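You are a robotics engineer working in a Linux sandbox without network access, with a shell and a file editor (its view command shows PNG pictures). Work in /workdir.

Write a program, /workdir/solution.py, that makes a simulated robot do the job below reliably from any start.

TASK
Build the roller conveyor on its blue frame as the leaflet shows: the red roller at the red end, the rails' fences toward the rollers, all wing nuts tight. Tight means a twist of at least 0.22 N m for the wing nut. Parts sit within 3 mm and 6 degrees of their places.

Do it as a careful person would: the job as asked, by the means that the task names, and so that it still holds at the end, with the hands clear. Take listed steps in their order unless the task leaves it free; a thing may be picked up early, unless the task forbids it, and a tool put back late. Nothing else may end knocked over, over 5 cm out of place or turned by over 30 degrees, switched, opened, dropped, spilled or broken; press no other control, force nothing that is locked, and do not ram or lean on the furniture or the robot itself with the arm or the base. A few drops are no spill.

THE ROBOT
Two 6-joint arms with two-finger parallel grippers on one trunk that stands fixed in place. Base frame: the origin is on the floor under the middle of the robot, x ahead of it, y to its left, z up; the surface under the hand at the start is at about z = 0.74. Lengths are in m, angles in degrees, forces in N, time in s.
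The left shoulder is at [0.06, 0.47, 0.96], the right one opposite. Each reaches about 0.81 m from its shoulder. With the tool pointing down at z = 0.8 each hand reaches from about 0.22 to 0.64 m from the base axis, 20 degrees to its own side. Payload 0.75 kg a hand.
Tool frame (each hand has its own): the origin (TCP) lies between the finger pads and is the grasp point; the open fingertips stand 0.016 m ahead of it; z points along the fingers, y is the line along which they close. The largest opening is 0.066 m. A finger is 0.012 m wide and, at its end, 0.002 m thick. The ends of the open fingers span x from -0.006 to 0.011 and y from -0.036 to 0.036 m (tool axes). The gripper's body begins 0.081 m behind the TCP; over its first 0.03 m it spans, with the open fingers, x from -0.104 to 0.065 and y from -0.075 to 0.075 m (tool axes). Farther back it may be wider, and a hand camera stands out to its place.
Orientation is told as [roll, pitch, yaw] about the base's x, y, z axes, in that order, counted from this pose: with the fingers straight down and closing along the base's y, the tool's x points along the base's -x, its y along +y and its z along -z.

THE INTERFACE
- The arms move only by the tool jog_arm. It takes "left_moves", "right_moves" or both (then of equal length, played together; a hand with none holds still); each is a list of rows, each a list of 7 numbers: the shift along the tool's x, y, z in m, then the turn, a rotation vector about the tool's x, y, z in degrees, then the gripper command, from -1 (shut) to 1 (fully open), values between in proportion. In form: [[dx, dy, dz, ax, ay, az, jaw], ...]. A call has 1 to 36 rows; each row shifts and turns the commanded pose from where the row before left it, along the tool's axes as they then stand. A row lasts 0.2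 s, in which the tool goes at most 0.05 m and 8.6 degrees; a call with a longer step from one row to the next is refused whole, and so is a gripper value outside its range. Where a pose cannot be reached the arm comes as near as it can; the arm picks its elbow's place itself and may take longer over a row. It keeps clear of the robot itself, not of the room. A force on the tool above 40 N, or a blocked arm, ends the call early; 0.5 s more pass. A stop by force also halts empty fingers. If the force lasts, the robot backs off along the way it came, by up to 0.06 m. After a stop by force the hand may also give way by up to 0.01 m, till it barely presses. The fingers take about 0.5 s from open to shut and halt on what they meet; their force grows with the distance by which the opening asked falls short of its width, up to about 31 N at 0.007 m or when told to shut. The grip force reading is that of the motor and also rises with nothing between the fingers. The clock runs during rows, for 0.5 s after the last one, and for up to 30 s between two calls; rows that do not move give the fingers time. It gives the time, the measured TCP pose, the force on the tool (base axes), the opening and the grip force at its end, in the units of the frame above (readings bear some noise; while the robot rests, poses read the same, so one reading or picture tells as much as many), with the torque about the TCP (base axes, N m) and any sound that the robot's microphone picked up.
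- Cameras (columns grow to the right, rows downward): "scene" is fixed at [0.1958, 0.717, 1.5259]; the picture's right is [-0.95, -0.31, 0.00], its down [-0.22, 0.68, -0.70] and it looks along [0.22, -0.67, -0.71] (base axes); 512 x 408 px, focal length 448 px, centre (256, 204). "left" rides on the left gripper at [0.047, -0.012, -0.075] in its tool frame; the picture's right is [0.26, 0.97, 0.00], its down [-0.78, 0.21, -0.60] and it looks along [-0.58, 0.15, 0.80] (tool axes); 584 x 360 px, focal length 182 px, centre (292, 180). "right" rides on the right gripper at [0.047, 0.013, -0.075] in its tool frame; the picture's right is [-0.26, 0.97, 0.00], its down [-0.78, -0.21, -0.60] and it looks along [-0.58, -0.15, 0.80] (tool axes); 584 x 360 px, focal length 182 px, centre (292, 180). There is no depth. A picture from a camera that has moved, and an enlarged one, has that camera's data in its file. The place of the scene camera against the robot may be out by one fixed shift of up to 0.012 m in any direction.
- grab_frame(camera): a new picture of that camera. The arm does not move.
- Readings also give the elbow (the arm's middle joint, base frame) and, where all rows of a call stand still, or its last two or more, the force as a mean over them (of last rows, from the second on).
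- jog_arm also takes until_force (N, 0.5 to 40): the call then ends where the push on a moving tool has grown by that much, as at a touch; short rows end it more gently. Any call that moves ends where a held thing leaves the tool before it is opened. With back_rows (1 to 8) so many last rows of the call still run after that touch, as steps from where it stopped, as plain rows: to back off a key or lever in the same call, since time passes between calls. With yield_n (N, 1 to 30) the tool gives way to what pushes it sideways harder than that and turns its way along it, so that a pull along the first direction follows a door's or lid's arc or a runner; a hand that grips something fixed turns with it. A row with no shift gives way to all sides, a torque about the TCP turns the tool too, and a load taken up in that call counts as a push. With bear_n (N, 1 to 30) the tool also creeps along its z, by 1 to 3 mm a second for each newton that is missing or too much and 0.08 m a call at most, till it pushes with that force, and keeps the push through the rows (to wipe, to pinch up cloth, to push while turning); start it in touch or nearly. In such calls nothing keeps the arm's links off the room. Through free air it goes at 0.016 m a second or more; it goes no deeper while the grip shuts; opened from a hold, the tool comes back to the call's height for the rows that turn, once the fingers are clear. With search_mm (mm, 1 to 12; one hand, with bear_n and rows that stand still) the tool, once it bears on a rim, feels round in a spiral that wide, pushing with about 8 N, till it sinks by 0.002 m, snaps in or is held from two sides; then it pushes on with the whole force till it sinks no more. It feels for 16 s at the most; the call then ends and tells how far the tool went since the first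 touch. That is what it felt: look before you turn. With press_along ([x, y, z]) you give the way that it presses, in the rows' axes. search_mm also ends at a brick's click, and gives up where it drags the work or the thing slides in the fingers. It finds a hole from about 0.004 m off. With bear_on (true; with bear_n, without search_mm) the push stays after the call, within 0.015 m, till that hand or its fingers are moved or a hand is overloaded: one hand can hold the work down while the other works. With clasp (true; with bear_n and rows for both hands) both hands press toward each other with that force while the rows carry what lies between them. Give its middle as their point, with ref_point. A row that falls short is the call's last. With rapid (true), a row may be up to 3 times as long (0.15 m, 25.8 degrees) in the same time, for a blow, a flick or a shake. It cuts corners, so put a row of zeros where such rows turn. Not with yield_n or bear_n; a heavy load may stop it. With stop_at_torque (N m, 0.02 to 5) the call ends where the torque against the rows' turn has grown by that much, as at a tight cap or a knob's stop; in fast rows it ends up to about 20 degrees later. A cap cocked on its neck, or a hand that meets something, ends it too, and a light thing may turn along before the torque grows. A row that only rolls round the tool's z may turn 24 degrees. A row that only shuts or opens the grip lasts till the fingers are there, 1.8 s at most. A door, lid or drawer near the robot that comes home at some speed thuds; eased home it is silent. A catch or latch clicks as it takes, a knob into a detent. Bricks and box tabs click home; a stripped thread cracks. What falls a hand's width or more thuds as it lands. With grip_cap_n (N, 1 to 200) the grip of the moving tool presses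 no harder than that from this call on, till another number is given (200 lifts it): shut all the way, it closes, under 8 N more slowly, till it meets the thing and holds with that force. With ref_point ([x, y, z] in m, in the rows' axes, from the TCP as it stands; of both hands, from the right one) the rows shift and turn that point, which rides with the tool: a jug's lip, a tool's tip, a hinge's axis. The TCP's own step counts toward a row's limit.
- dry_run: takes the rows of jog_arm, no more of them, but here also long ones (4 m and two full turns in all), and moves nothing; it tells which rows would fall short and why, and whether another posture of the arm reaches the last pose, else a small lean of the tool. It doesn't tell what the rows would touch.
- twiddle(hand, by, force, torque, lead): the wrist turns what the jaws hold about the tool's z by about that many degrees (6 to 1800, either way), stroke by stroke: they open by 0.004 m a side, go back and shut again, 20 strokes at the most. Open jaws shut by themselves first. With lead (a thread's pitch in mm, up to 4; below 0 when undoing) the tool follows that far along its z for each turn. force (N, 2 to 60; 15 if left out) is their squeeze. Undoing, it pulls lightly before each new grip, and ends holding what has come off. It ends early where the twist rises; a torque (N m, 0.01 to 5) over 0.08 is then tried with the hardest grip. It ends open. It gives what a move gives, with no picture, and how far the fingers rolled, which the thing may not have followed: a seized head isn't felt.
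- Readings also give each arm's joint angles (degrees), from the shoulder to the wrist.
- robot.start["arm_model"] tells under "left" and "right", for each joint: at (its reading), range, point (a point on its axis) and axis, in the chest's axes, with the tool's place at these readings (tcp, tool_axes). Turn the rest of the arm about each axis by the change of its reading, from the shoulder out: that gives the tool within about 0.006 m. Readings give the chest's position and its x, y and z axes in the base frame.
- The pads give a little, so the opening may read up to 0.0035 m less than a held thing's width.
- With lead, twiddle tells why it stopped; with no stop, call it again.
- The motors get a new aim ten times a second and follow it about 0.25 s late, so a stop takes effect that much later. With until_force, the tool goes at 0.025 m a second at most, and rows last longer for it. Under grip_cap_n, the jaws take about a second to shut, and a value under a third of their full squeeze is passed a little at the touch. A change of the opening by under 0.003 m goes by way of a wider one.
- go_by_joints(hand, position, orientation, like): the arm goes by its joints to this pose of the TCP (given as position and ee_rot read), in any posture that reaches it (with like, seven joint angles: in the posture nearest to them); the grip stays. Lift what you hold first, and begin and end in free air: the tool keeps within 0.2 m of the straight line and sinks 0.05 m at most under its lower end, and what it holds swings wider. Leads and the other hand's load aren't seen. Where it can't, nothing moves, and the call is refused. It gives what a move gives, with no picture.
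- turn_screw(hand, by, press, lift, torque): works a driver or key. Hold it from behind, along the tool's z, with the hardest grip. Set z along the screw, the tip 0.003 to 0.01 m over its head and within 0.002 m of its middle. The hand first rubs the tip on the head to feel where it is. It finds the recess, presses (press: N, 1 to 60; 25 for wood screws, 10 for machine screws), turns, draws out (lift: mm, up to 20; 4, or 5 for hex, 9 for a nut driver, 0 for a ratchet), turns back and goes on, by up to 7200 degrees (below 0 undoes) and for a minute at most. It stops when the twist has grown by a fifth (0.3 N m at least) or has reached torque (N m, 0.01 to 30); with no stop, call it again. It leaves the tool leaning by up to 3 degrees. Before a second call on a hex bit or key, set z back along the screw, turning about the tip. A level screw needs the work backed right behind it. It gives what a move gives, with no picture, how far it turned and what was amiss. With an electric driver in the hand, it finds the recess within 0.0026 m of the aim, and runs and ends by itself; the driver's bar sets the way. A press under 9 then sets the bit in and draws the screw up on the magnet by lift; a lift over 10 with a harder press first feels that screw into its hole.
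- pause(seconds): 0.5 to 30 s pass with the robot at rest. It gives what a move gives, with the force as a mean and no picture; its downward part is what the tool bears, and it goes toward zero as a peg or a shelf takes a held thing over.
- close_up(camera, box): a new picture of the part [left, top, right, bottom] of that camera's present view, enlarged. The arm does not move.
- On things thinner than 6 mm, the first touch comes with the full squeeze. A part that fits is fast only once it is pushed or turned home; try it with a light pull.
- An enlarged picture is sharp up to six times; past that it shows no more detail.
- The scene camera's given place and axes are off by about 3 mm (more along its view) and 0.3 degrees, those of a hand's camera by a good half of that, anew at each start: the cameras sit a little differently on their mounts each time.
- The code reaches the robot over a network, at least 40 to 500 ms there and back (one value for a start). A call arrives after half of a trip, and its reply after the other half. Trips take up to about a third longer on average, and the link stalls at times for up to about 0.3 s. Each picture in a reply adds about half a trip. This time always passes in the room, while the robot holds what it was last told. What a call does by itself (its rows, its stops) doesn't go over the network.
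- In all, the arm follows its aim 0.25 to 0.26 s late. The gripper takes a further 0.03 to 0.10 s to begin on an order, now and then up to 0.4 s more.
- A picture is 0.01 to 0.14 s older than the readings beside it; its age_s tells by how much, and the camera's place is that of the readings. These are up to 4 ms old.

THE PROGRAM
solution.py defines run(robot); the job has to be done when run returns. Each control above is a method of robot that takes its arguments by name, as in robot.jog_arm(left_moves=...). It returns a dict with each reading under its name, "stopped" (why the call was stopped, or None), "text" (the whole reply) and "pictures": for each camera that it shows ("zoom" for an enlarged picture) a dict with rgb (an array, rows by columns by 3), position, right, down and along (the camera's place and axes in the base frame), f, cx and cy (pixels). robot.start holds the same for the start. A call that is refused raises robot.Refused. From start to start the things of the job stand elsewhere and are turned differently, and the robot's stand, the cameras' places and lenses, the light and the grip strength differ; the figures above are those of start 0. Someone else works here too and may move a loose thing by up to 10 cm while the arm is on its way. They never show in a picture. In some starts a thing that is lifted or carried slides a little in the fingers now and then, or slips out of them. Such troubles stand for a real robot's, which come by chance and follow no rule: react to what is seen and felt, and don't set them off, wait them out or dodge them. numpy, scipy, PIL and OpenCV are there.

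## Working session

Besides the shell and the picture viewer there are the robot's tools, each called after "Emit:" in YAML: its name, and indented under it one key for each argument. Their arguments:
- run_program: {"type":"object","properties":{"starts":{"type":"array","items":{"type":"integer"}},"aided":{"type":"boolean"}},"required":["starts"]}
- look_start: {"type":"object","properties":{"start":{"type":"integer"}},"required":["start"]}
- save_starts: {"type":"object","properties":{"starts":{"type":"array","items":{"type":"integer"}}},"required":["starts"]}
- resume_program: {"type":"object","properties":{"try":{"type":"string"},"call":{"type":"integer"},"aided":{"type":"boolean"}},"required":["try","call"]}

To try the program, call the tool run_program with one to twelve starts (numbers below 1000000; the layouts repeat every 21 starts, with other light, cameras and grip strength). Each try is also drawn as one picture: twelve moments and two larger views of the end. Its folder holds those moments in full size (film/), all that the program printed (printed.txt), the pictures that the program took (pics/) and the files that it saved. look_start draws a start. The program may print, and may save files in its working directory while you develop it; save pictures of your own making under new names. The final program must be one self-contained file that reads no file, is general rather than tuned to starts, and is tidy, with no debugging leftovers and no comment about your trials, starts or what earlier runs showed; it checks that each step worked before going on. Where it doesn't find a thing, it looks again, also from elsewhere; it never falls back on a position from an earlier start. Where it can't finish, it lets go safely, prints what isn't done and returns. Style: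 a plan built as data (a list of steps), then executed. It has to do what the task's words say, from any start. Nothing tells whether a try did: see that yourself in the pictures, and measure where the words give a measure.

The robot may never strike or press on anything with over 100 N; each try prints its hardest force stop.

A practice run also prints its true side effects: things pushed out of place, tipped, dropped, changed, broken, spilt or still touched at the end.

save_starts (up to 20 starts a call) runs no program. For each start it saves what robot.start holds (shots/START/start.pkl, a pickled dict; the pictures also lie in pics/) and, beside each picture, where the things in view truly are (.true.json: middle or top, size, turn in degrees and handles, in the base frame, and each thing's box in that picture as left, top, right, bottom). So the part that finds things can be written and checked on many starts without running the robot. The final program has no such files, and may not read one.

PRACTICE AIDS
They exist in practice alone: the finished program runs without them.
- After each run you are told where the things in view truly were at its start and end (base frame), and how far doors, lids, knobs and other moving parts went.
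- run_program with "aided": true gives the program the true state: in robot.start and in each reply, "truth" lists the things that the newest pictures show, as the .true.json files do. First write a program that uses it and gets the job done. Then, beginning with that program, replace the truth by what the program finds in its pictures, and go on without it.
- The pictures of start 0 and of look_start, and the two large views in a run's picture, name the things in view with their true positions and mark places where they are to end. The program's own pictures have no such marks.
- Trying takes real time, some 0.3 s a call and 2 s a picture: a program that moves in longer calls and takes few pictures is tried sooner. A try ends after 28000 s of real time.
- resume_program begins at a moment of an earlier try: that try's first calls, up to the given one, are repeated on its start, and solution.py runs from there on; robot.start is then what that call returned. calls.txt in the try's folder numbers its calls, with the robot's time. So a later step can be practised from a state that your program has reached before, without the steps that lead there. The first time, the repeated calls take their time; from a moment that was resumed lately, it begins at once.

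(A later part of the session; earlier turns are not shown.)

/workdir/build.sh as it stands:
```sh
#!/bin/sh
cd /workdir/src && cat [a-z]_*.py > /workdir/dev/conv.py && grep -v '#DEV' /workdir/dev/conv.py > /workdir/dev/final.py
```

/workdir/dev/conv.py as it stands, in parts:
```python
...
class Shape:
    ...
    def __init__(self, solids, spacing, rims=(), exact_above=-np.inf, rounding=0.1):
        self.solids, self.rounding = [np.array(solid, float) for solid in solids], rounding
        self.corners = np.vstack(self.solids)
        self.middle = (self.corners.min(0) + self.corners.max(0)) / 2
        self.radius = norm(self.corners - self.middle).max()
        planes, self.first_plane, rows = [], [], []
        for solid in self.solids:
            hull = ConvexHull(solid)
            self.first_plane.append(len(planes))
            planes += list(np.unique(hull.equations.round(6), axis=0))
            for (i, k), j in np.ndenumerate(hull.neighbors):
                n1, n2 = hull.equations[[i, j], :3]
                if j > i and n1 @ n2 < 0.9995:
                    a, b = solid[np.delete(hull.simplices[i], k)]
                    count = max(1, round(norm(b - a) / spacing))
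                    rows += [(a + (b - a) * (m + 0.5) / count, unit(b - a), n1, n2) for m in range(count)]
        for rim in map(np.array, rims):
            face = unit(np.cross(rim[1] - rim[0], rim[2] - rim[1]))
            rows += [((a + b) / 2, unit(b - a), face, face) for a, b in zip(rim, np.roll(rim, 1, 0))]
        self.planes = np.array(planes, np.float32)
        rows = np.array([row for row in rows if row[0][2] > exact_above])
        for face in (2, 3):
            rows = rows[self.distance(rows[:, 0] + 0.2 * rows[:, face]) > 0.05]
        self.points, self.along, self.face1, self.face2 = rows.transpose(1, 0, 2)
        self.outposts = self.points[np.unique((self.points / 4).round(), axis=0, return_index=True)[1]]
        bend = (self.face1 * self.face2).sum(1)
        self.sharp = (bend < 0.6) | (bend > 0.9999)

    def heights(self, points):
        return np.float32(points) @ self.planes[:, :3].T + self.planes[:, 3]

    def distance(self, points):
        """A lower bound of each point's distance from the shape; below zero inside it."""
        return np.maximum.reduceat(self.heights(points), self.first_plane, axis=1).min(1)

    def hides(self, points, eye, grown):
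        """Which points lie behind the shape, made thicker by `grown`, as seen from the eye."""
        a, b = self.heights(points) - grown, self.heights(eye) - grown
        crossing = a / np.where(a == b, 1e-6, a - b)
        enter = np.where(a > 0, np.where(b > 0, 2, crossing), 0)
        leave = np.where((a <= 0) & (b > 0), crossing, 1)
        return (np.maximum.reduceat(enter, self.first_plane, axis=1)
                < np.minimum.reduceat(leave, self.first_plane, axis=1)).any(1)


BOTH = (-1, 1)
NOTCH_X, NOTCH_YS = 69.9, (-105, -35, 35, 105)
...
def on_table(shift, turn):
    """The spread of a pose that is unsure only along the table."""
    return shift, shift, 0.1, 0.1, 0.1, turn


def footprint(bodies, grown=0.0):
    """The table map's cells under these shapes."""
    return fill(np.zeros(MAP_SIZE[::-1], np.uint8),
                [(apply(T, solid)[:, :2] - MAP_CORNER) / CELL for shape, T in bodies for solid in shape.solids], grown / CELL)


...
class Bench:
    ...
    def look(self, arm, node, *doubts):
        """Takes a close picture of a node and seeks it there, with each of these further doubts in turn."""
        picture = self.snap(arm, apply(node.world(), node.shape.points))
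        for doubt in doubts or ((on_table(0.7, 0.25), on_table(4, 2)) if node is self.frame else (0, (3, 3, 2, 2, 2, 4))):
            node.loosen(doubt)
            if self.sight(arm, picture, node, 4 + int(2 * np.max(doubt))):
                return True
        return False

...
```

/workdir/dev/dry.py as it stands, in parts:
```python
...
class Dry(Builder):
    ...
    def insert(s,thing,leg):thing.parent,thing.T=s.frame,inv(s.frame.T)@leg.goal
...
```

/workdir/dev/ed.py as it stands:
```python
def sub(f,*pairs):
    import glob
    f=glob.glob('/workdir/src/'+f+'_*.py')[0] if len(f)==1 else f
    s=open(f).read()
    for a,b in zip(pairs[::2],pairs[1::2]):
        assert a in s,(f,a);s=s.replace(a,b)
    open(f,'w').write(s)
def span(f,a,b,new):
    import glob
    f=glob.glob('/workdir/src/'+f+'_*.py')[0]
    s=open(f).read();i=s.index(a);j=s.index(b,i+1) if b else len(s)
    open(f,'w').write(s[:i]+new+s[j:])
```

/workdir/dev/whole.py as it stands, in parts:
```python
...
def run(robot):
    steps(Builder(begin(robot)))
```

View /tmp/m.png

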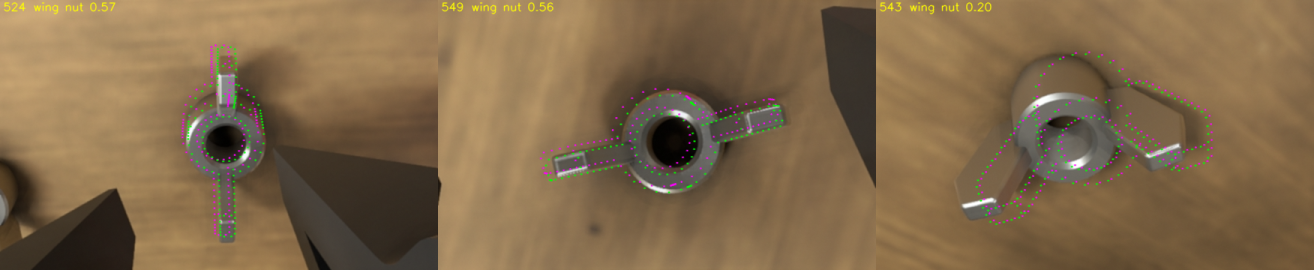

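```bash
cd /workdir && export OMP_NUM_THREADS=1 && python - <<'E'
import sys;sys.path.insert(0,'dev')
from ed import *
sub('a','planes, self.first_plane, rows = [], [], []','self.planes, rows = [], []','''            self.first_plane.append(len(planes))
            planes += list(np.unique(hull.equations.round(6), axis=0))
''','''            self.planes.append(np.hsplit(np.unique(hull.equations.round(6), axis=0), [3]))
''','''        self.planes = np.array(planes, np.float32)
''','')
span('a','    def heights','BOTH = ','''    def distance(self, points):
        """A lower bound of each point's distance from the shape; below zero inside it."""
        return np.min([(normals @ points.T + offsets).max(0) for normals, offsets in self.planes], 0)

    def hides(self, points, eye, grown):
        """Which points lie behind the shape, made thicker by `grown`, as seen from the eye."""
        rays, hidden = (eye - points).T, np.zeros(len(points), bool)
        for normals, offsets in self.planes:
            height = normals @ eye + offsets[:, 0] - grown
            nearness = normals / height[:, None] @ rays
            hidden |= nearness[height > 0].min(0, initial=np.inf) > nearness[height < 0].max(0, initial=1)
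        return hidden


''')
sub('f','''        for doubt in doubts or ((on_table(0.7, 0.25), on_table(4, 2)) if node is self.frame else (0, (3, 3, 2, 2, 2, 4))):''','''        for doubt in doubts or (FRAME_DOUBTS if node is self.frame else PART_DOUBTS):''','''def footprint(''','''FRAME_DOUBTS = on_table(0.7, 0.25), on_table(4, 2)
PART_DOUBTS = (1.2, 1.2, 0.5, 0, 0, 1), (3, 3, 2, 2, 2, 4)


def footprint(''')
E
./build.sh; python dev/dry.py 1 & python dev/loaded.py 020_start8 19 1004 1013; wait
```

```text
1007 3s ok (0.7, 0.68) 0.7 0.1 | ok (0.7, 0.68) 0.7 0.1 | ok (0.69, 0.69) 0.7 0.1 | ok (0.69, 0.69) 0.7 0.2
1009 3s ok (0.79, 0.52) 1.0 0.2 | ok (0.79, 0.53) 1.0 0.2 | ok (0.79, 0.53) 1.0 0.2 | -- (0.25, 0.78) 100.4 -94.0
1011 3s ok (0.78, 0.74) 1.0 0.0 | ok (0.78, 0.74) 1.1 0.0 | ok (0.78, 0.74) 1.0 0.0 | -- (0.34, 0.75) 70.6 90.0
1013 2s ok (0.75, 0.62) 0.8 0.0 | ok (0.75, 0.62) 0.8 0.0 | ok (0.75, 0.63) 0.8 0.0 | ok (0.73, 0.63) 0.8 -0.0
1 15s  raL0* <-72 c0.1> buR0 buR20 buR15 buR20* buL20 buR25 buR20* buL15 buR0* buL20 buR30!* buL5 nuR15* nuL10* nuR15* nuL10* roL5/7 roL0 roL0 roL10/14 raL15 raL0 nuL0 nuL0 <-96 c0.0> nuR0 nuR0 <168 c0.1>
```

Emit:
run_program:
  starts: [0,2,6,7,8,19,14,16]

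```text
start 0: the program ran to its end; ended at 1565 s after 1164 calls; force stops 0; side effects: none; picture: runs/021_start0/film.png
truly, at the start (base frame, m): saddle bush middle [0.43, -0.294, 0.754], turned 36.0 degrees; saddle bush middle [0.534, -0.198, 0.754], turned 50.0 degrees; saddle bush middle [0.479, -0.209, 0.754], turned 124.0 degrees; saddle bush middle [0.305, -0.125, 0.754], turned -143.0 degrees; saddle bush middle [0.518, -0.123, 0.754], turned -145.0 degrees; saddle bush middle [0.577, -0.262, 0.754], turned 82.0 degrees; saddle bush middle [0.351, -0.254, 0.754], turned 166.0 degrees; saddle bush middle [0.588, -0.139, 0.754], turned -17.0 degrees; steel roller middle [0.365, 0.336, 0.775], turned 6.0 degrees; steel roller middle [0.58, 0.359, 0.775], turned 6.0 degrees; steel roller middle [0.509, 0.351, 0.775], turned 6.0 degrees; brake roller middle [0.437, 0.343, 0.775], turned 6.0 degrees; guide rail middle [0.391, 0.053, 0.755], turned -90.0 degrees; guide rail middle [0.333, 0.07, 0.755], turned -86.0 degrees; wing nut middle [0.417, -0.184, 0.75], turned -162.0 degrees; wing nut middle [0.499, -0.278, 0.75], turned 4.0 degrees
truly, at the end (base frame, m): saddle bush middle [0.32, 0.036, 0.786], turned 90.0 degrees; saddle bush middle [0.46, 0.105, 0.786], turned -90.0 degrees; steel roller middle [0.391, 0.036, 0.789], turned 90.0 degrees; steel roller middle [0.391, 0.176, 0.789], turned 90.0 degrees; steel roller middle [0.392, 0.105, 0.789], turned 90.0 degrees; brake roller middle [0.391, -0.035, 0.789], turned 90.0 degrees; guide rail middle [0.315, 0.072, 0.815], turned 90.0 degrees; guide rail middle [0.467, 0.071, 0.815], turned -90.0 degrees; wing nut middle [0.417, -0.184, 0.75], turned -162.0 degrees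; wing nut middle [0.532, 0.262, 0.75], turned -30.0 degrees; wing nut middle [0.46, -0.344, 0.75], turned 32.0 degrees; wing nut middle [0.514, 0.153, 0.75], turned 0.0 degrees; roller cradle middle [0.473, 0.347, 0.752], turned -84.0 degrees; conveyor frame middle [0.39, 0.071, 0.779], turned -90.0 degrees; leaflet middle [0.741, 0.061, 0.873], turned -91.0 degrees
Trying to bring the frame within reach: the guide rail is not where it was thought to be.
Trying to put a guide rail over its studs: the guide rail is not where it was thought to be.
Trying to screw a wing nut tight at the blue end: no wing nut can be brought to its place.
Trying to screw a wing nut tight at the blue end: no wing nut can be brought to its place.
Trying to screw a wing nut tight at the blue end: no wing nut can be brought to its place.
Trying to screw a wing nut tight at the blue end: no wing nut can be brought to its place.
gave up at 18 screw a wing nut tight at the blue end
cpu 106 s, 193 MB

start 2: the program ran to its end; ended at 2305 s after 1259 calls; force stops 0; side effects: none; picture: runs/021_start2/film.png
truly, at the start (base frame, m): saddle bush middle [0.297, -0.15, 0.754], turned -104.0 degrees; saddle bush middle [0.604, -0.251, 0.754], turned -120.0 degrees; saddle bush middle [0.484, -0.296, 0.754], turned 52.0 degrees; saddle bush middle [0.353, -0.292, 0.754], turned -49.0 degrees; saddle bush middle [0.381, -0.169, 0.754], turned 122.0 degrees; saddle bush middle [0.655, -0.037, 0.754], turned -24.0 degrees; saddle bush middle [0.432, -0.223, 0.754], turned 13.0 degrees; saddle bush middle [0.286, -0.109, 0.754], turned -17.0 degrees; steel roller middle [0.335, 0.355, 0.775], turned -1.0 degrees; steel roller middle [0.551, 0.351, 0.775], turned -1.0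 degrees; steel roller middle [0.479, 0.352, 0.775], turned -1.0 degrees; brake roller middle [0.407, 0.353, 0.775], turned -1.0 degrees; guide rail middle [0.375, 0.094, 0.755], turned -87.0 degrees; guide rail middle [0.308, 0.091, 0.755], turned -90.0 degrees; wing nut middle [0.317, -0.211, 0.75], turned 100.0 degrees; wing nut middle [0.457, -0.174, 0.75], turned -154.0 degrees
truly, at the end (base frame, m): saddle bush middle [0.578, -0.032, 0.786], turned -90.0 degrees; saddle bush middle [0.578, 0.039, 0.786], turned -90.0 degrees; saddle bush middle [0.579, 0.178, 0.786], turned -90.0 degrees; steel roller middle [0.509, 0.039, 0.789], turned 90.0 degrees; steel roller middle [0.508, 0.178, 0.789], turned 90.0 degrees; steel roller middle [0.51, 0.108, 0.789], turned 90.0 degrees; brake roller middle [0.507, -0.031, 0.789], turned 89.0 degrees; guide rail middle [0.433, 0.074, 0.815], turned 89.0 degrees; guide rail middle [0.586, 0.074, 0.815], turned -90.0 degrees; wing nut middle [0.432, -0.074, 0.814], turned -171.0 degrees; wing nut middle [0.584, -0.075, 0.814], turned -10.0 degrees; wing nut middle [0.586, 0.221, 0.814], turned -80.0 degrees; wing nut middle [0.434, 0.222, 0.814], turned -95.0 degrees; end disc middle [0.36, 0.545, 0.779], turned -90.0 degrees; ball bearing middle [0.36, 0.592, 0.775], turned -90.0 degrees; brass spacer middle [0.36, 0.646, 0.765], turned -90.0 degrees
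cpu 87 s, 194 MB

start 6: the program ran to its end; ended at 1487 s after 869 calls; force stops 0; side effects: none; picture: runs/021_start6/film.png
truly, at the start (base frame, m): saddle bush middle [0.676, -0.267, 0.754], turned -146.0 degrees; saddle bush middle [0.316, -0.342, 0.754], turned 45.0 degrees; saddle bush middle [0.53, -0.375, 0.754], turned -111.0 degrees; saddle bush middle [0.649, -0.394, 0.754], turned 23.0 degrees; saddle bush middle [0.352, -0.269, 0.754], turned -106.0 degrees; saddle bush middle [0.667, -0.327, 0.754], turned -34.0 degrees; saddle bush middle [0.294, -0.297, 0.754], turned -127.0 degrees; saddle bush middle [0.571, -0.324, 0.754], turned 154.0 degrees; steel roller middle [0.416, 0.28, 0.775], turned 13.0 degrees; steel roller middle [0.626, 0.33, 0.775], turned 13.0 degrees; steel roller middle [0.556, 0.314, 0.775], turned 13.0 degrees; brake roller middle [0.486, 0.297, 0.775], turned 13.0 degrees; guide rail middle [0.363, -0.067, 0.755], turned -89.0 degrees; guide rail middle [0.295, -0.001, 0.755], turned -92.0 degrees; wing nut middle [0.356, -0.361, 0.75], turned -93.0 degrees; wing nut middle [0.347, -0.415, 0.75], turned -17.0 degrees
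truly, at the end (base frame, m): saddle bush middle [0.308, 0.014, 0.786], turned -88.0 degrees; saddle bush middle [0.311, -0.056, 0.786], turned -87.0 degrees; saddle bush middle [0.305, 0.084, 0.786], turned 93.0 degrees; saddle bush middle [0.314, -0.126, 0.786], turned -88.0 degrees; saddle bush middle [0.451, -0.05, 0.786], turned -88.0 degrees; steel roller middle [0.381, -0.054, 0.789], turned 93.0 degrees; steel roller middle [0.376, 0.087, 0.789], turned 93.0 degrees; steel roller middle [0.379, 0.017, 0.789], turned 93.0 degrees; brake roller middle [0.384, -0.122, 0.789], turned -88.0 degrees; guide rail middle [0.455, -0.014, 0.815], turned -87.0 degrees; guide rail middle [0.265, 0.134, 0.755], turned -91.0 degrees; wing nut middle [0.356, -0.361, 0.75], turned -93.0 degrees; wing nut middle [0.347, -0.415, 0.75], turned -17.0 degrees; wing nut middle [0.359, 0.185, 0.75], turned -31.0 degrees; wing nut middle [0.34, 0.222, 0.75], turned -32.0 degrees; conveyor frame middle [0.379, -0.018, 0.779], turned -88.0 degrees
Trying to bring the frame within reach: row 1 steps farther than a row can; nothing moved.
Trying to bring the frame within reach: row 1 steps farther than a row can; nothing moved.
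Trying to put a guide rail over its studs: no guide rail can be brought to its place.
Trying to put a guide rail over its studs: no guide rail can be brought to its place.
Trying to put a guide rail over its studs: no guide rail can be brought to its place.
Trying to put a guide rail over its studs: no guide rail can be brought to its place.
gave up at 16 put a guide rail over its studs
cpu 98 s, 193 MB

start 7: the program ran to its end; ended at 884 s after 555 calls; force stops 0; side effects: none; picture: runs/021_start7/film.png
truly, at the start (base frame, m): saddle bush middle [0.396, -0.308, 0.754], turned 45.0 degrees; saddle bush middle [0.487, -0.4, 0.754], turned -169.0 degrees; saddle bush middle [0.495, -0.256, 0.754], turned 135.0 degrees; saddle bush middle [0.628, -0.232, 0.754], turned -142.0 degrees; saddle bush middle [0.742, -0.311, 0.754], turned -97.0 degrees; saddle bush middle [0.334, -0.351, 0.754], turned 123.0 degrees; saddle bush middle [0.665, -0.315, 0.754], turned -84.0 degrees; saddle bush middle [0.658, -0.188, 0.754], turned -102.0 degrees; steel roller middle [0.361, 0.231, 0.775], turned 4.0 degrees; steel roller middle [0.576, 0.246, 0.775], turned 4.0 degrees; steel roller middle [0.504, 0.241, 0.775], turned 4.0 degrees; brake roller middle [0.432, 0.236, 0.775], turned 4.0 degrees; guide rail middle [0.364, -0.102, 0.755], turned -91.0 degrees; guide rail middle [0.289, -0.004, 0.755], turned -88.0 degrees; wing nut middle [0.434, -0.424, 0.75], turned -31.0 degrees; wing nut middle [0.416, -0.263, 0.75], turned -20.0 degrees
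truly, at the end (base frame, m): saddle bush middle [0.321, -0.134, 0.786], turned 90.0 degrees; saddle bush middle [0.461, -0.064, 0.786], turned -90.0 degrees; saddle bush middle [0.32, -0.065, 0.786], turned -91.0 degrees; saddle bush middle [0.32, 0.006, 0.786], turned -90.0 degrees; saddle bush middle [0.802, -0.344, 0.754], turned -111.0 degrees; saddle bush middle [0.461, -0.134, 0.786], turned -90.0 degrees; saddle bush middle [0.32, 0.075, 0.786], turned -90.0 degrees; saddle bush middle [0.461, 0.005, 0.786], turned -90.0 degrees; steel roller middle [0.361, 0.231, 0.775], turned 4.0 degrees; steel roller middle [0.576, 0.246, 0.775], turned 4.0 degrees; steel roller middle [0.504, 0.241, 0.775], turned 4.0 degrees; brake roller middle [0.432, 0.236, 0.775], turned 4.0 degrees; guide rail middle [0.268, -0.158, 0.755], turned -90.0 degrees; guide rail middle [0.264, 0.195, 0.755], turned -91.0 degrees; wing nut middle [0.434, -0.424, 0.75], turned -31.0 degrees; wing nut middle [0.416, -0.263, 0.75], turned -20.0 degrees
Trying to set a saddle bush into its notch: the saddle bush is not where it was thought to be.
Trying to set a saddle bush into its notch: the saddle bush is not where it was thought to be.
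Trying to set a saddle bush into its notch: no saddle bush can be brought to its place.
Trying to set a saddle bush into its notch: no saddle bush can be brought to its place.
Trying to set a saddle bush into its notch: no saddle bush can be brought to its place.
gave up at 9 set a saddle bush into its notch
cpu 134 s, 194 MB

start 8: the program ran to its end; ended at 2301 s after 1356 calls; force stops 4, the hardest at 40 N; side effects: none; picture: runs/021_start8/film.png
truly, at the start (base frame, m): saddle bush middle [0.504, -0.032, 0.754], turned -68.0 degrees; saddle bush middle [0.409, -0.045, 0.754], turned -23.0 degrees; saddle bush middle [0.571, -0.065, 0.754], turned 125.0 degrees; saddle bush middle [0.321, -0.184, 0.754], turned 159.0 degrees; saddle bush middle [0.295, -0.234, 0.754], turned -84.0 degrees; saddle bush middle [0.469, -0.218, 0.754], turned 129.0 degrees; saddle bush middle [0.586, 0.136, 0.754], turned -90.0 degrees; saddle bush middle [0.475, -0.175, 0.754], turned -180.0 degrees; steel roller middle [0.282, 0.435, 0.775], turned 4.0 degrees; steel roller middle [0.498, 0.449, 0.775], turned 4.0 degrees; steel roller middle [0.426, 0.444, 0.775], turned 4.0 degrees; brake roller middle [0.354, 0.439, 0.775], turned 4.0 degrees; guide rail middle [0.326, 0.112, 0.755], turned -89.0 degrees; guide rail middle [0.257, 0.11, 0.755], turned 90.0 degrees; wing nut middle [0.369, -0.109, 0.75], turned 157.0 degrees; wing nut middle [0.489, -0.076, 0.75], turned 178.0 degrees
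truly, at the end (base frame, m): saddle bush middle [0.245, 0.205, 0.786], turned 92.0 degrees; saddle bush middle [0.242, 0.275, 0.786], turned -88.0 degrees; saddle bush middle [0.247, 0.135, 0.786], turned 92.0 degrees; steel roller middle [0.319, 0.137, 0.789], turned 92.0 degrees; steel roller middle [0.314, 0.277, 0.789], turned 92.0 degrees; steel roller middle [0.317, 0.207, 0.789], turned 92.0 degrees; brake roller middle [0.321, 0.068, 0.789], turned 92.0 degrees; guide rail middle [0.39, 0.175, 0.815], turned -88.0 degrees; guide rail middle [0.24, 0.17, 0.815], turned 92.0 degrees; wing nut middle [0.234, 0.318, 0.814], turned -73.0 degrees; wing nut middle [0.244, 0.022, 0.814], turned -157.0 degrees; wing nut middle [0.386, 0.323, 0.814], turned -65.0 degrees; conveyor frame middle [0.315, 0.173, 0.779], turned -88.0 degrees; roller cradle middle [0.391, 0.442, 0.752], turned -86.0 degrees
Trying to bring the red end within reach: row 1 steps farther than a row can; nothing moved.
Trying to slide the conveyor back to where the frame stood: the left arm was stopped: stopped in row 2 (left hand): the force on the tool passed its limit at 40 N (the readings are from after the stop); the commanded pose is now the measured one.
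Trying to slide the conveyor back to where the frame stood: the left arm was stopped: stopped in row 2 (left hand): the force on the tool passed its limit at 40 N (the readings are from after the stop); the commanded pose is now the measured one.
Trying to slide the conveyor back to where the frame stood: the left arm was stopped: stopped in row 2 (left hand): the force on the tool passed its limit at 40 N (the readings are from after the stop); the commanded pose is now the measured one.
Trying to slide the conveyor back to where the frame stood: the left arm was stopped: stopped in row 2 (left hand): the force on the tool passed its limit at 40 N (the readings are from after the stop); the commanded pose is now the measured one.
gave up at 23 slide the conveyor back to where the frame stood
cpu 110 s, 191 MB

start 19: the program ran to its end; ended at 2239 s after 1472 calls; force stops 0; side effects: none; picture: runs/021_start19/film.png
truly, at the start (base frame, m): saddle bush middle [0.493, -0.301, 0.754], turned -76.0 degrees; saddle bush middle [0.48, -0.189, 0.754], turned -65.0 degrees; saddle bush middle [0.537, -0.295, 0.754], turned -89.0 degrees; saddle bush middle [0.589, -0.264, 0.754], turned 34.0 degrees; saddle bush middle [0.448, -0.383, 0.754], turned -52.0 degrees; saddle bush middle [0.607, -0.175, 0.754], turned 173.0 degrees; saddle bush middle [0.367, -0.243, 0.754], turned -165.0 degrees; saddle bush middle [0.635, -0.343, 0.754], turned 119.0 degrees; steel roller middle [0.418, 0.325, 0.775], turned 0.0 degrees; steel roller middle [0.634, 0.326, 0.775], turned 0.0 degrees; steel roller middle [0.562, 0.325, 0.775], turned 0.0 degrees; brake roller middle [0.49, 0.325, 0.775], turned 0.0 degrees; guide rail middle [0.429, 0.064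, 0.755], turned -91.0 degrees; guide rail middle [0.345, 0.03, 0.755], turned -91.0 degrees; wing nut middle [0.343, -0.347, 0.75], turned 172.0 degrees; wing nut middle [0.436, -0.143, 0.75], turned 78.0 degrees
truly, at the end (base frame, m): saddle bush middle [0.369, 0.127, 0.786], turned -91.0 degrees; saddle bush middle [0.509, 0.055, 0.786], turned -91.0 degrees; saddle bush middle [0.51, 0.125, 0.786], turned 89.0 degrees; steel roller middle [0.439, -0.015, 0.789], turned 89.0 degrees; steel roller middle [0.44, 0.125, 0.789], turned 89.0 degrees; steel roller middle [0.441, 0.056, 0.789], turned 89.0 degrees; brake roller middle [0.44, -0.085, 0.789], turned 89.0 degrees; guide rail middle [0.363, 0.023, 0.815], turned 89.0 degrees; guide rail middle [0.515, 0.019, 0.815], turned -91.0 degrees; wing nut middle [0.343, -0.347, 0.75], turned 172.0 degrees; wing nut middle [0.402, -0.215, 0.75], turned 179.0 degrees; wing nut middle [0.516, 0.168, 0.814], turned -81.0 degrees; wing nut middle [0.364, 0.17, 0.814], turned 83.0 degrees; conveyor frame middle [0.438, 0.021, 0.779], turned -91.0 degrees; end disc middle [0.41, 0.495, 0.779], turned -90.0 degrees; ball bearing middle [0.41, 0.542, 0.775], turned -90.0 degrees
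Trying to screw a wing nut tight at the red end: no wing nut can be brought to its place.
Trying to screw a wing nut tight at the red end: no wing nut can be brought to its place.
Trying to screw a wing nut tight at the red end: no wing nut can be brought to its place.
Trying to screw a wing nut tight at the red end: no wing nut can be brought to its place.
gave up at 21 screw a wing nut tight at the red end
cpu 118 s, 192 MB

start 14: the program ran to its end; ended at 2288 s after 1448 calls; force stops 0; side effects: none; picture: runs/021_start14/film.png
truly, at the start (base frame, m): saddle bush middle [0.715, -0.287, 0.754], turned -165.0 degrees; saddle bush middle [0.283, -0.335, 0.754], turned -58.0 degrees; saddle bush middle [0.592, -0.23, 0.754], turned 105.0 degrees; saddle bush middle [0.644, -0.223, 0.754], turned 28.0 degrees; saddle bush middle [0.429, -0.378, 0.754], turned 21.0 degrees; saddle bush middle [0.671, -0.357, 0.754], turned 59.0 degrees; saddle bush middle [0.345, -0.278, 0.754], turned -133.0 degrees; saddle bush middle [0.505, -0.376, 0.754], turned 46.0 degrees; steel roller middle [0.381, 0.231, 0.775], turned 8.0 degrees; steel roller middle [0.595, 0.262, 0.775], turned 8.0 degrees; steel roller middle [0.524, 0.252, 0.775], turned 8.0 degrees; brake roller middle [0.453, 0.241, 0.775], turned 8.0 degrees; guide rail middle [0.385, -0.081, 0.755], turned -88.0 degrees; guide rail middle [0.302, -0.044, 0.755], turned -84.0 degrees; wing nut middle [0.46, -0.299, 0.75], turned 30.0 degrees; wing nut middle [0.535, -0.303, 0.75], turned 66.0 degrees
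truly, at the end (base frame, m): saddle bush middle [0.479, -0.064, 0.786], turned -90.0 degrees; saddle bush middle [0.479, 0.006, 0.786], turned 90.0 degrees; saddle bush middle [0.339, -0.133, 0.786], turned 90.0 degrees; saddle bush middle [0.34, 0.076, 0.786], turned 90.0 degrees; saddle bush middle [0.339, -0.064, 0.786], turned 90.0 degrees; steel roller middle [0.411, -0.064, 0.789], turned -90.0 degrees; steel roller middle [0.411, 0.076, 0.789], turned 90.0 degrees; steel roller middle [0.411, 0.006, 0.789], turned 90.0 degrees; brake roller middle [0.408, -0.133, 0.789], turned -91.0 degrees; guide rail middle [0.485, -0.028, 0.815], turned -90.0 degrees; guide rail middle [0.333, -0.029, 0.815], turned 90.0 degrees; wing nut middle [0.484, -0.177, 0.814], turned 166.0 degrees; wing nut middle [0.514, -0.341, 0.75], turned -3.0 degrees; wing nut middle [0.333, 0.12, 0.814], turned 81.0 degrees; wing nut middle [0.485, 0.119, 0.814], turned 93.0 degrees; conveyor frame middle [0.409, -0.029, 0.779], turned -90.0 degrees
Trying to set a saddle bush into its notch: the saddle bush does not go in.
Trying to screw a wing nut tight at the red end: the wing nut has slipped out.
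Trying to screw a wing nut tight at the red end: the wing nut is not where it was thought to be.
Trying to screw a wing nut tight at the red end: the wing nut is not where it was thought to be.
Trying to screw a wing nut tight at the red end: the wing nut is not where it was thought to be.
gave up at 22 screw a wing nut tight at the red end
cpu 118 s, 194 MB

start 16: the program ran to its end; ended at 1916 s after 1174 calls; force stops 0; side effects: none; picture: runs/021_start16/film.png
truly, at the start (base frame, m): saddle bush middle [0.29, -0.111, 0.754], turned 20.0 degrees; saddle bush middle [0.536, -0.115, 0.754], turned 93.0 degrees; saddle bush middle [0.62, -0.124, 0.754], turned -58.0 degrees; saddle bush middle [0.528, -0.162, 0.754], turned 107.0 degrees; saddle bush middle [0.614, -0.206, 0.754], turned 73.0 degrees; saddle bush middle [0.443, -0.128, 0.754], turned -116.0 degrees; saddle bush middle [0.495, -0.105, 0.754], turned -148.0 degrees; saddle bush middle [0.352, -0.093, 0.754], turned 122.0 degrees; steel roller middle [0.378, 0.43, 0.775], turned 6.0 degrees; steel roller middle [0.593, 0.451, 0.775], turned 6.0 degrees; steel roller middle [0.522, 0.444, 0.775], turned 6.0 degrees; guide rail middle [0.365, 0.128, 0.755], turned -93.0 degrees; guide rail middle [0.298, 0.124, 0.755], turned -93.0 degrees; wing nut middle [0.354, -0.169, 0.75], turned -170.0 degrees; wing nut middle [0.496, -0.287, 0.75], turned -141.0 degrees; wing nut middle [0.576, -0.267, 0.75], turned 159.0 degrees
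truly, at the end (base frame, m): saddle bush middle [0.528, 0.224, 0.786], turned -90.0 degrees; saddle bush middle [0.39, 0.082, 0.786], turned -89.0 degrees; steel roller middle [0.461, 0.083, 0.789], turned 91.0 degrees; steel roller middle [0.458, 0.223, 0.789], turned 91.0 degrees; steel roller middle [0.46, 0.152, 0.789], turned 91.0 degrees; guide rail middle [0.383, 0.116, 0.815], turned 91.0 degrees; guide rail middle [0.535, 0.119, 0.815], turned -89.0 degrees; wing nut middle [0.354, -0.169, 0.75], turned -170.0 degrees; wing nut middle [0.496, -0.287, 0.75], turned -141.0 degrees; wing nut middle [0.286, -0.064, 0.75], turned 180.0 degrees; wing nut middle [0.516, 0.352, 0.75], turned -31.0 degrees; roller cradle middle [0.485, 0.44, 0.752], turned -84.0 degrees; conveyor frame middle [0.459, 0.118, 0.779], turned -89.0 degrees; dust cap middle [0.495, 0.585, 0.748], turned 90.0 degrees; leaflet middle [0.717, 0.132, 0.873], turned -88.0 degrees; end disc middle [0.36, 0.595, 0.779], turned -90.0 degrees
Trying to screw a wing nut tight at the blue end: no wing nut can be brought to its place.
Trying to screw a wing nut tight at the blue end: no wing nut can be brought to its place.
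Trying to screw a wing nut tight at the blue end: no wing nut can be brought to its place.
Trying to screw a wing nut tight at the blue end: no wing nut can be brought to its place.
gave up at 18 screw a wing nut tight at the blue end
cpu 102 s, 191 MB
```

```bash
cd /workdir
cat > lg.sh <<'E'
#!/bin/sh
# lg.sh RUN first last [regex]
grep -v STATE /workdir/runs/$1/log.txt | awk -v a=${2:-0} -v b=${3:-99999} '$2>=a && $2<=b' | grep -E "^0${4:+|$4}" | grep -v "STEP.* 0$" | sed 's/np.float64//g;s/  */ /g;s/saddle //;s/guide //g;s/wing //g;s/array//g;s/\[ /[/g;s/\. / /g;s/\.\]/]/g'| cut -c3-${W:-150}
E
echo 7; ./lg.sh 021_start7 400 600 'see s|ident|gripped' | tail -32; echo 0; ./lg.sh 021_start0 | grep -v "bush\|roller" | head -40
```

```text
7
520 813s see bush q 0.95 sh 0.88 chi 1 [0.1 0.3 0.2] [0.8 -0.2 0.3]
522 819s see bush q 0.95 sh 0.88 chi 1 [0.2 0 0.4] [-0.2 0.1 -0.1]
528 824s see bush q 0.93 sh 0.88 chi 0 [0.1 0 0.1] [-0 -0.1 -0 ]
539 837s see bush q 0.92 sh 0.57 chi 0 [0 0 0.1] [-0 0.1 0.1]
542 841s see bush q 0.89 sh 0.75 chi 0 [-0.2 -0.3 0.1] [0.1 0.2 0.1]
542 841s fitted bush [-0.21 -0.29 1.08 0.14 0.15 0.08]
542 841s pick bush [741 -313 0] right cost 6.15 lean 35 w 26 to [408 24 0]
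545 858s see bush q 0.00 sh 1.00 chi 0 [-0 0 0] [0 0 0]
545 858s see bush q 0.00 sh 1.00 chi 0 [0 0 0] [-0 0 0]
545 858s TROUBLE the bush is not where it was thought to be
545 858s STEP 9 set a bush into its notch 1
551 872s identify bush [801 -348 0] up [0 0 1] [0.58 0.72 0.77] sh 1.00 other 0.47 126
551 872s draw 0 strain [0.06] [0] []
551 872s draw 0 strain [0.06] [0] []
551 872s draw 0 strain [0.06] [0] []
551 872s draw 0 strain [0.06] [0] []
551 872s draw 0 strain [0.06] [0] []
551 872s TROUBLE no bush can be brought to its place
551 872s STEP 9 set a bush into its notch 2
553 881s draw 0 strain [0.06] [0] []
553 881s draw 0 strain [0.06] [0] []
553 881s draw 0 strain [0.06] [0] []
553 881s draw 0 strain [0.06] [0] []
553 881s draw 0 strain [0.06] [0] []
553 881s TROUBLE no bush can be brought to its place
553 881s STEP 9 set a bush into its notch 3
555 883s draw 0 strain [0.05] [0] []
555 883s draw 0 strain [0.05] [0] []
555 883s draw 0 strain [0.05] [0] []
555 883s draw 0 strain [0.05] [0] []
555 883s draw 0 strain [0.05] [0] []
555 883s TROUBLE no bush can be brought to its place
0
119 134s draw -120 strain [0.37] [0.28] [('rail', ([336., 68]), ([270., 276])), ('rail', ([392., 51]), ([270., -60]))]
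119 134s pick rail [336 68 0] left cost 0.03 lean 0 w 3 to [270 276 0]
134 157s pick rail [392 51 0] left cost 0.26 lean 0 w 3 to [270 -60 0]
137 162s TROUBLE the rail is not where it was thought to be
137 162s STEP 1 bring the frame within reach 1
143 170s draw -120 strain [0.37] [0.28] [('rail', ([346., -6]), ([267., -108]))]
143 170s pick rail [346 -6 0] right cost 0.01 lean 0 w 3 to [267 -108 0]
173 221s slide -120 left 0.08
197 248s frame at [391.43 68.41 -0.15 0.07 -0 -0.75]
316 391s BLOCKED [-1.82 -1.41 -23.03]
332 404s BLOCKED [-1.1 -2.89 -26.58]
529 680s pick nut [497 -280 0] right cost 0.49 lean 5 w 16 to [372 6 0]
546 709s pick nut [373 4 0] left cost 0.28 lean 0 w 16 to [534 222 0]
567 745s pick nut [656 -301 -0] right cost 1.71 lean 15 w 38 to [390 24 0]
585 779s pick nut [390 24 -0] left cost 0.22 lean 0 w 16 to [516 150 0]
715 952s pick rail [270 275 0] left cost 0.38 lean 0 w 3 to [468 66 60]
743 988s fitted rail [0.15 -0.57 1.22 -0.31 -0.25 -0.02]
743 988s pick rail [266 -108 0] right cost 1.51 lean 10 w 3 to [316 69 60]
772 1029s BLOCKED [-0.5 -1.49 -8.48]
784 1039s BLOCKED [-1.15 -1.49 -5.63]
806 1059s fitted rail [-0.38 1.08 2.71 -4.57 0.82 -0.27]
806 1059s TROUBLE the rail is not where it was thought to be
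806 1059s STEP 16 put a rail over its studs 1
811 1070s draw 0 strain [0.01] [0] []
811 1070s pick nut [535 220 0] left cost 0.15 lean 0 w 16 to [534 240 0]
829 1104s pick nut [535 241 0] left cost 0.05 lean 0 w 16 to [534 240 0]
844 1123s pick nut [535 241 0] left cost 0.05 lean 0 w 16 to [534 240 0]
863 1145s pick nut [532 241 0] left cost 0.05 lean 0 w 16 to [534 240 0]
878 1164s pick nut [534 241 0] left cost 0.05 lean 0 w 16 to [534 240 0]
898 1187s TROUBLE no nut can be brought to its place
898 1187s STEP 18 screw a nut tight at the blue end 1
901 1193s pick nut [533 240 0] left cost 0.05 lean 0 w 16 to [534 240 0]
917 1215s pick nut [535 240 0] left cost 0.05 lean 0 w 16 to [534 240 0]
935 1237s pick nut [535 240 0] left cost 0.04 lean 0 w 16 to [534 240 0]
954 1260s pick nut [534 239 0] left cost 0.05 lean 0 w 16 to [534 240 0]
971 1280s pick nut [534 240 0] left cost 0.04 lean 0 w 16 to [534 240 0]
989 1302s TROUBLE no nut can be brought to its place
989 1302s STEP 18 screw a nut tight at the blue end 2
992 1308s pick nut [534 239 0] left cost 0.22 lean 5 w 16 to [534 240 0]
1011 1331s pick nut [534 241 -0] left cost 0.25 lean 5 w 16 to [534 240 0]
```

```bash
cd /workdir && echo 6; ./lg.sh 021_start6 100 330 'slid ' | grep -v "bush" | head -70 | awk '!/slid /||NR%3==0'; echo 8;  ./lg.sh 021_start8 900 2000 'slid ' | awk '!/slid /||NR%3==0||NR>50'; grep -h "fitted guide" runs/021*/log.txt | cut -d' ' -f7-
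```

```text
6
134 215s draw -56 strain [1.82] [0.97] [('rail', ([360., -67]), ([330., -72]))]
134 215s pick rail [360 -67 0] right cost 0.02 lean 0 w 3 to [330 -72 0]
166 275s slide -56 right 0.27
169 279s slid [-5.91 -5.5 0.01] [17.1, 13.3, -0.3] [1.2 -0.9 0.28] 4.80
172 283s slid [-9.73 -6.19 0.08] [19.3, 6.3, 0.0] [2 -0.07 0.57] 4.80
175 287s slid [-19.48 -2.82 0.29] [17.2, -1.4, 1.9] [1.82 0.59 0.48] 4.80
178 291s slid [-42.83 4.36 -0.09] [18.3, 1.9, 0.1] [1.8 -0.01 -0.76] 4.80
179 292s TROUBLE row 1 steps farther than a row can; nothing moved
179 292s STEP 1 bring the frame within reach 1
182 299s draw -64 strain [0.48] [0.03] [('rail', ([292., -2]), ([261., 132])), ('rail', ([331., -73]), ([570., -120]))]
182 299s pick rail [292 -2 0] left cost 0.01 lean 0 w 3 to [261 132 0]
201 342s pick rail [331 -73 0] right cost 2.02 lean 10 w 3 to [570 -120 0]
230 401s slide -64 right 0.02
232 404s slid [-1.4 -1.42 0.31] [16.6, 16.2, 0.1] [0.87 -1.16 0.36] 5.10
235 408s slid [-6.24 -4.59 0.32] [17.3, 10.1, 0.9] [1.4 -0.73 0.82] 5.10
238 412s slid [-10.95 -4.82 0.16] [19.1, 1.5, 3.7] [2.13 -0.29 1.1 ] 5.00
241 416s slid [-23.3 -2.05 0.31] [17.9, 0.8, 1.7] [2.25 0.24 0.48] 5.00
244 420s slid [-55.7 3.33 0.06] [20.4, 3.9, 5.5] [1.93 -0.29 -1.07] 4.90
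245 422s TROUBLE row 1 steps farther than a row can; nothing moved
245 422s STEP 1 bring the frame within reach 2
248 428s draw 0 strain [0.32] [0.03] []
8
973 1647s twists [0 0.37 0.5 0.43 0.55 0.51]
977 1652s tight 10 63.37
977 1652s draw -160 strain [0.03] [0] []
983 1661s slide -160 left 0.03
985 1663s slid [-1.11 -0.49 0.09] [17.8, -12.6, 0.0] [-1.52 -1.03 -0.3 ] 2.30
988 1667s slid [-12.56 4.05 0.21] [23.3, -10.6, -0.2] [-2.66 -0.82 -0.6 ] 2.60
991 1671s slid [-21.4 4.61 0.19] [26.1, -1.4, 0.3] [-3.06 -0.28 -1.02] 2.80
994 1674s slid [-35.78 1.3 0.17] [25.3, 3.5, 3.1] [-3.21 0.85 -0.9 ] 2.20
997 1678s slid [-60.34 -4.27 0.14] [26.5, 0.6, 0.7] [-3.28 0.75 0.05] 2.20
1000 1682s slid [-99.85 -4.61 -0.22] [24.0, -5.4, -0.5] [-2.84 -0.06 1.15] 2.50
1003 1685s slid [-124.04 -0.8 0.1 ] [22.7, -10.8, -0.3] [-3.16 -0.23 0.08] 2.40
1006 1689s slid [-141.84 0.36 0.04] [23.1, -1.2, 4.5] [-3.32 0.24 -0.53] 2.40
1009 1692s slid [-154.02 -0.95 -0.04] [25.1, -4.5, 0.4] [-3.56 0.57 -0.94] 2.60
1012 1696s slid [-157.02 -0.82 0.18] [23.6, 0.5, 3.2] [-3.45 0.66 -0.63] 2.60
1015 1699s slid [-157.2 -0.92 0.28] [25.1, -2.3, 3.5] [-3.45 0.64 -0.33] 2.60
1018 1703s slid [-157.29 -0.93 0.28] [24.7, -0.1, 2.9] [-3.45 0.64 -0.23] 2.60
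1021 1706s slid [-157.49 -0.93 0.28] [24.4, -0.6, 3.7] [-3.45 0.64 -0.23] 2.60
1024 1710s slid [-157.67 -1.25 0.26] [23.4, -0.5, 1.7] [-3.46 0.54 -0.24] 2.60
1027 1714s slid [-157.87 -1.25 0.27] [24.7, -1.2, 2.1] [-3.46 0.54 -0.24] 2.60
1028 1715s TROUBLE row 1 steps farther than a row can; nothing moved
1028 1715s STEP 20 bring the red end within reach 1
1031 1721s draw 0 strain [0.07] [0] []
1031 1721s pick nut [362 -110 -0] right cost 1.13 lean 0 w 16 to [300 -30 0]
1050 1760s pick nut [301 -28 0] left cost 0.91 lean 0 w 16 to [390 25 62]
1083 1820s started [0.18 0.44 -2.87] rose 0.15 [-7.5, 10.7, -5.4] in tool [-0.36 0.16 19.03]
1171 1973s twists [0 0.19 0.19 0.23 0.38 0.65 0.64]
1175 1978s tight 10 63.60
1175 1978s pick nut [490 -136 0] right cost 0.76 lean 0 w 16 to [238 22 61]
1211 2045s started [-1.12 0.39 -0.8 ] rose 0.15 [-2.3, -10.0, -7.4] in tool [-0.16 0.15 18.94]
1291 2194s twists [0 0.3 0.43 0.52 0.51]
1295 2198s tight 10 63.48
1302 2215s slide 142.80 left 0.03
1303 2216s slid [0.04 0.17 -0.04] [-7.9, 6.8, 6.7] [0.64 0.11 0.33] 2.30
1304 2217s slid [0.6 0.47 -0.34] [-13.1, 9.1, 12.7] [1.2 0.55 0.45] 2.30
1305 2219s slid [0.78 0.59 -0.59] [-20.4, 13.6, 18.3] [1.98 1.16 0.78] 2.40
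1306 2220s slid [0.66 0.77 -0.67] [-23.2, 15.9, 19.1] [2.43 1.72 0.69] 2.40
1307 2221s slid [0.84 0.08 -1.93] [-28.7, 17.7, 20.0] [3.29 2.03 0.71] 2.70
1310 2226s TROUBLE the left arm was stopped: stopped in row 2 (left hand): the force on the tool passed its limit at 40 N (the readings are from aft
1310 2226s STEP 23 slide the conveyor back to where the frame stood 1
1317 2240s slide 143.43 left 0.03
1318 2241s slid [0.11 0.13 0.04] [-6.1, 5.9, 4.4] [0.23 0.27 0.32] 2.50
1319 2242s slid [0.12 0.44 -0.42] [-13.0, 8.5, 10.9] [1.21 0.65 0.56] 2.50
1320 2243s slid [0.31 0.61 -0.49] [-18.4, 11.1, 15.6] [1.97 1.06 0.78] 2.30
1321 2245s slid [0.27 0.87 -0.26] [-23.3, 15.9, 20.8] [2.53 1.61 0.8 ] 2.50
1322 2246s slid [0.63 -0.14 -1.99] [-27.9, 17.0, 19.9] [3.4 2.12 0.61] 2.60
1325 2251s TROUBLE the left arm was stopped: stopped in row 2 (left hand): the force on the tool passed its limit at 40 N (the readings are from aft
1325 2251s STEP 23 slide the conveyor back to where the frame stood 2
1333 2265s slide 143.27 left 0.36
1334 2266s slid [-0.11 0.15 -0.01] [-9.8, 9.2, 3.8] [0.59 0.23 0.33] 2.40
1335 2268s slid [-0.03 0.29 -0.06] [-15.1, 11.9, 8.0] [1.18 0.76 0.75] 2.70
1336 2269s slid [0.1 0.53 -0.19] [-20.7, 13.5, 7.4] [1.61 1.51 0.97] 2.70
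1337 2270s slid [0.27 0.72 -0.3 ] [-25.6, 16.6, 15.1] [2.48 2.03 1 ] 2.80
1340 2275s TROUBLE the left arm was stopped: stopped in row 2 (left hand): the force on the tool passed its limit at 40 N (the readings are from aft
1340 2275s STEP 23 slide the conveyor back to where the frame stood 3
1347 2290s slide 143.21 left 0.98
1348 2291s slid [0.09 0.24 0.01] [-8.5, 7.0, 10.9] [-0.21 0.04 0.41] 2.40
1349 2293s slid [0.28 0.22 -0.18] [-14.2, 9.4, 12.7] [-1.09 -0.46 0.75] 2.30
1350 2294s slid [0.42 0.42 -0.31] [-18.7, 11.6, 15.7] [-1.66 -1.1 0.78] 2.30
1351 2295s slid [0.43 0.35 -0.39] [-25.0, 15.5, 20.6] [-2.54 -1.72 0.9 ] 2.60
1352 2296s slid [0.77 -0.01 -1.74] [-27.9, 17.3, 19.7] [-2.98 -2.08 0.91] 2.80
1355 2301s TROUBLE the left arm was stopped: stopped in row 2 (left hand): the force on the tool passed its limit at 40 N (the readings are from aft
[ 0.15 -0.57  1.22 -0.31 -0.25 -0.02]
[-0.38  1.08  2.71 -4.57  0.82 -0.27]
[-0.08  0.11  1.49  0.05 -0.07  0.02]
[ 0.1   0.92  1.98  0.18 -0.3   0.2 ]
[ 0.15  0.55  1.77  0.1  -0.42 -0.29]
[ 0.22  0.07  2.18 -0.    0.08 -0.2 ]
[-0.28 -0.43  2.51 -0.35  0.66 -0.22]
[-0.07  0.54  1.02 -4.51  0.18 -0.03]
[-0.01 -0.52  0.29 -0.21 -0.11 -0.22]
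[-0.09  0.08  1.35 -0.05  0.12 -0.32]
[-0.23  0.3   1.26 -0.21  0.14  0.12]
[ 0.06  0.78  1.65  0.13 -0.27  0.13]
[ 0.11  0.14  0.06 -0.14 -0.04 -0.03]
```

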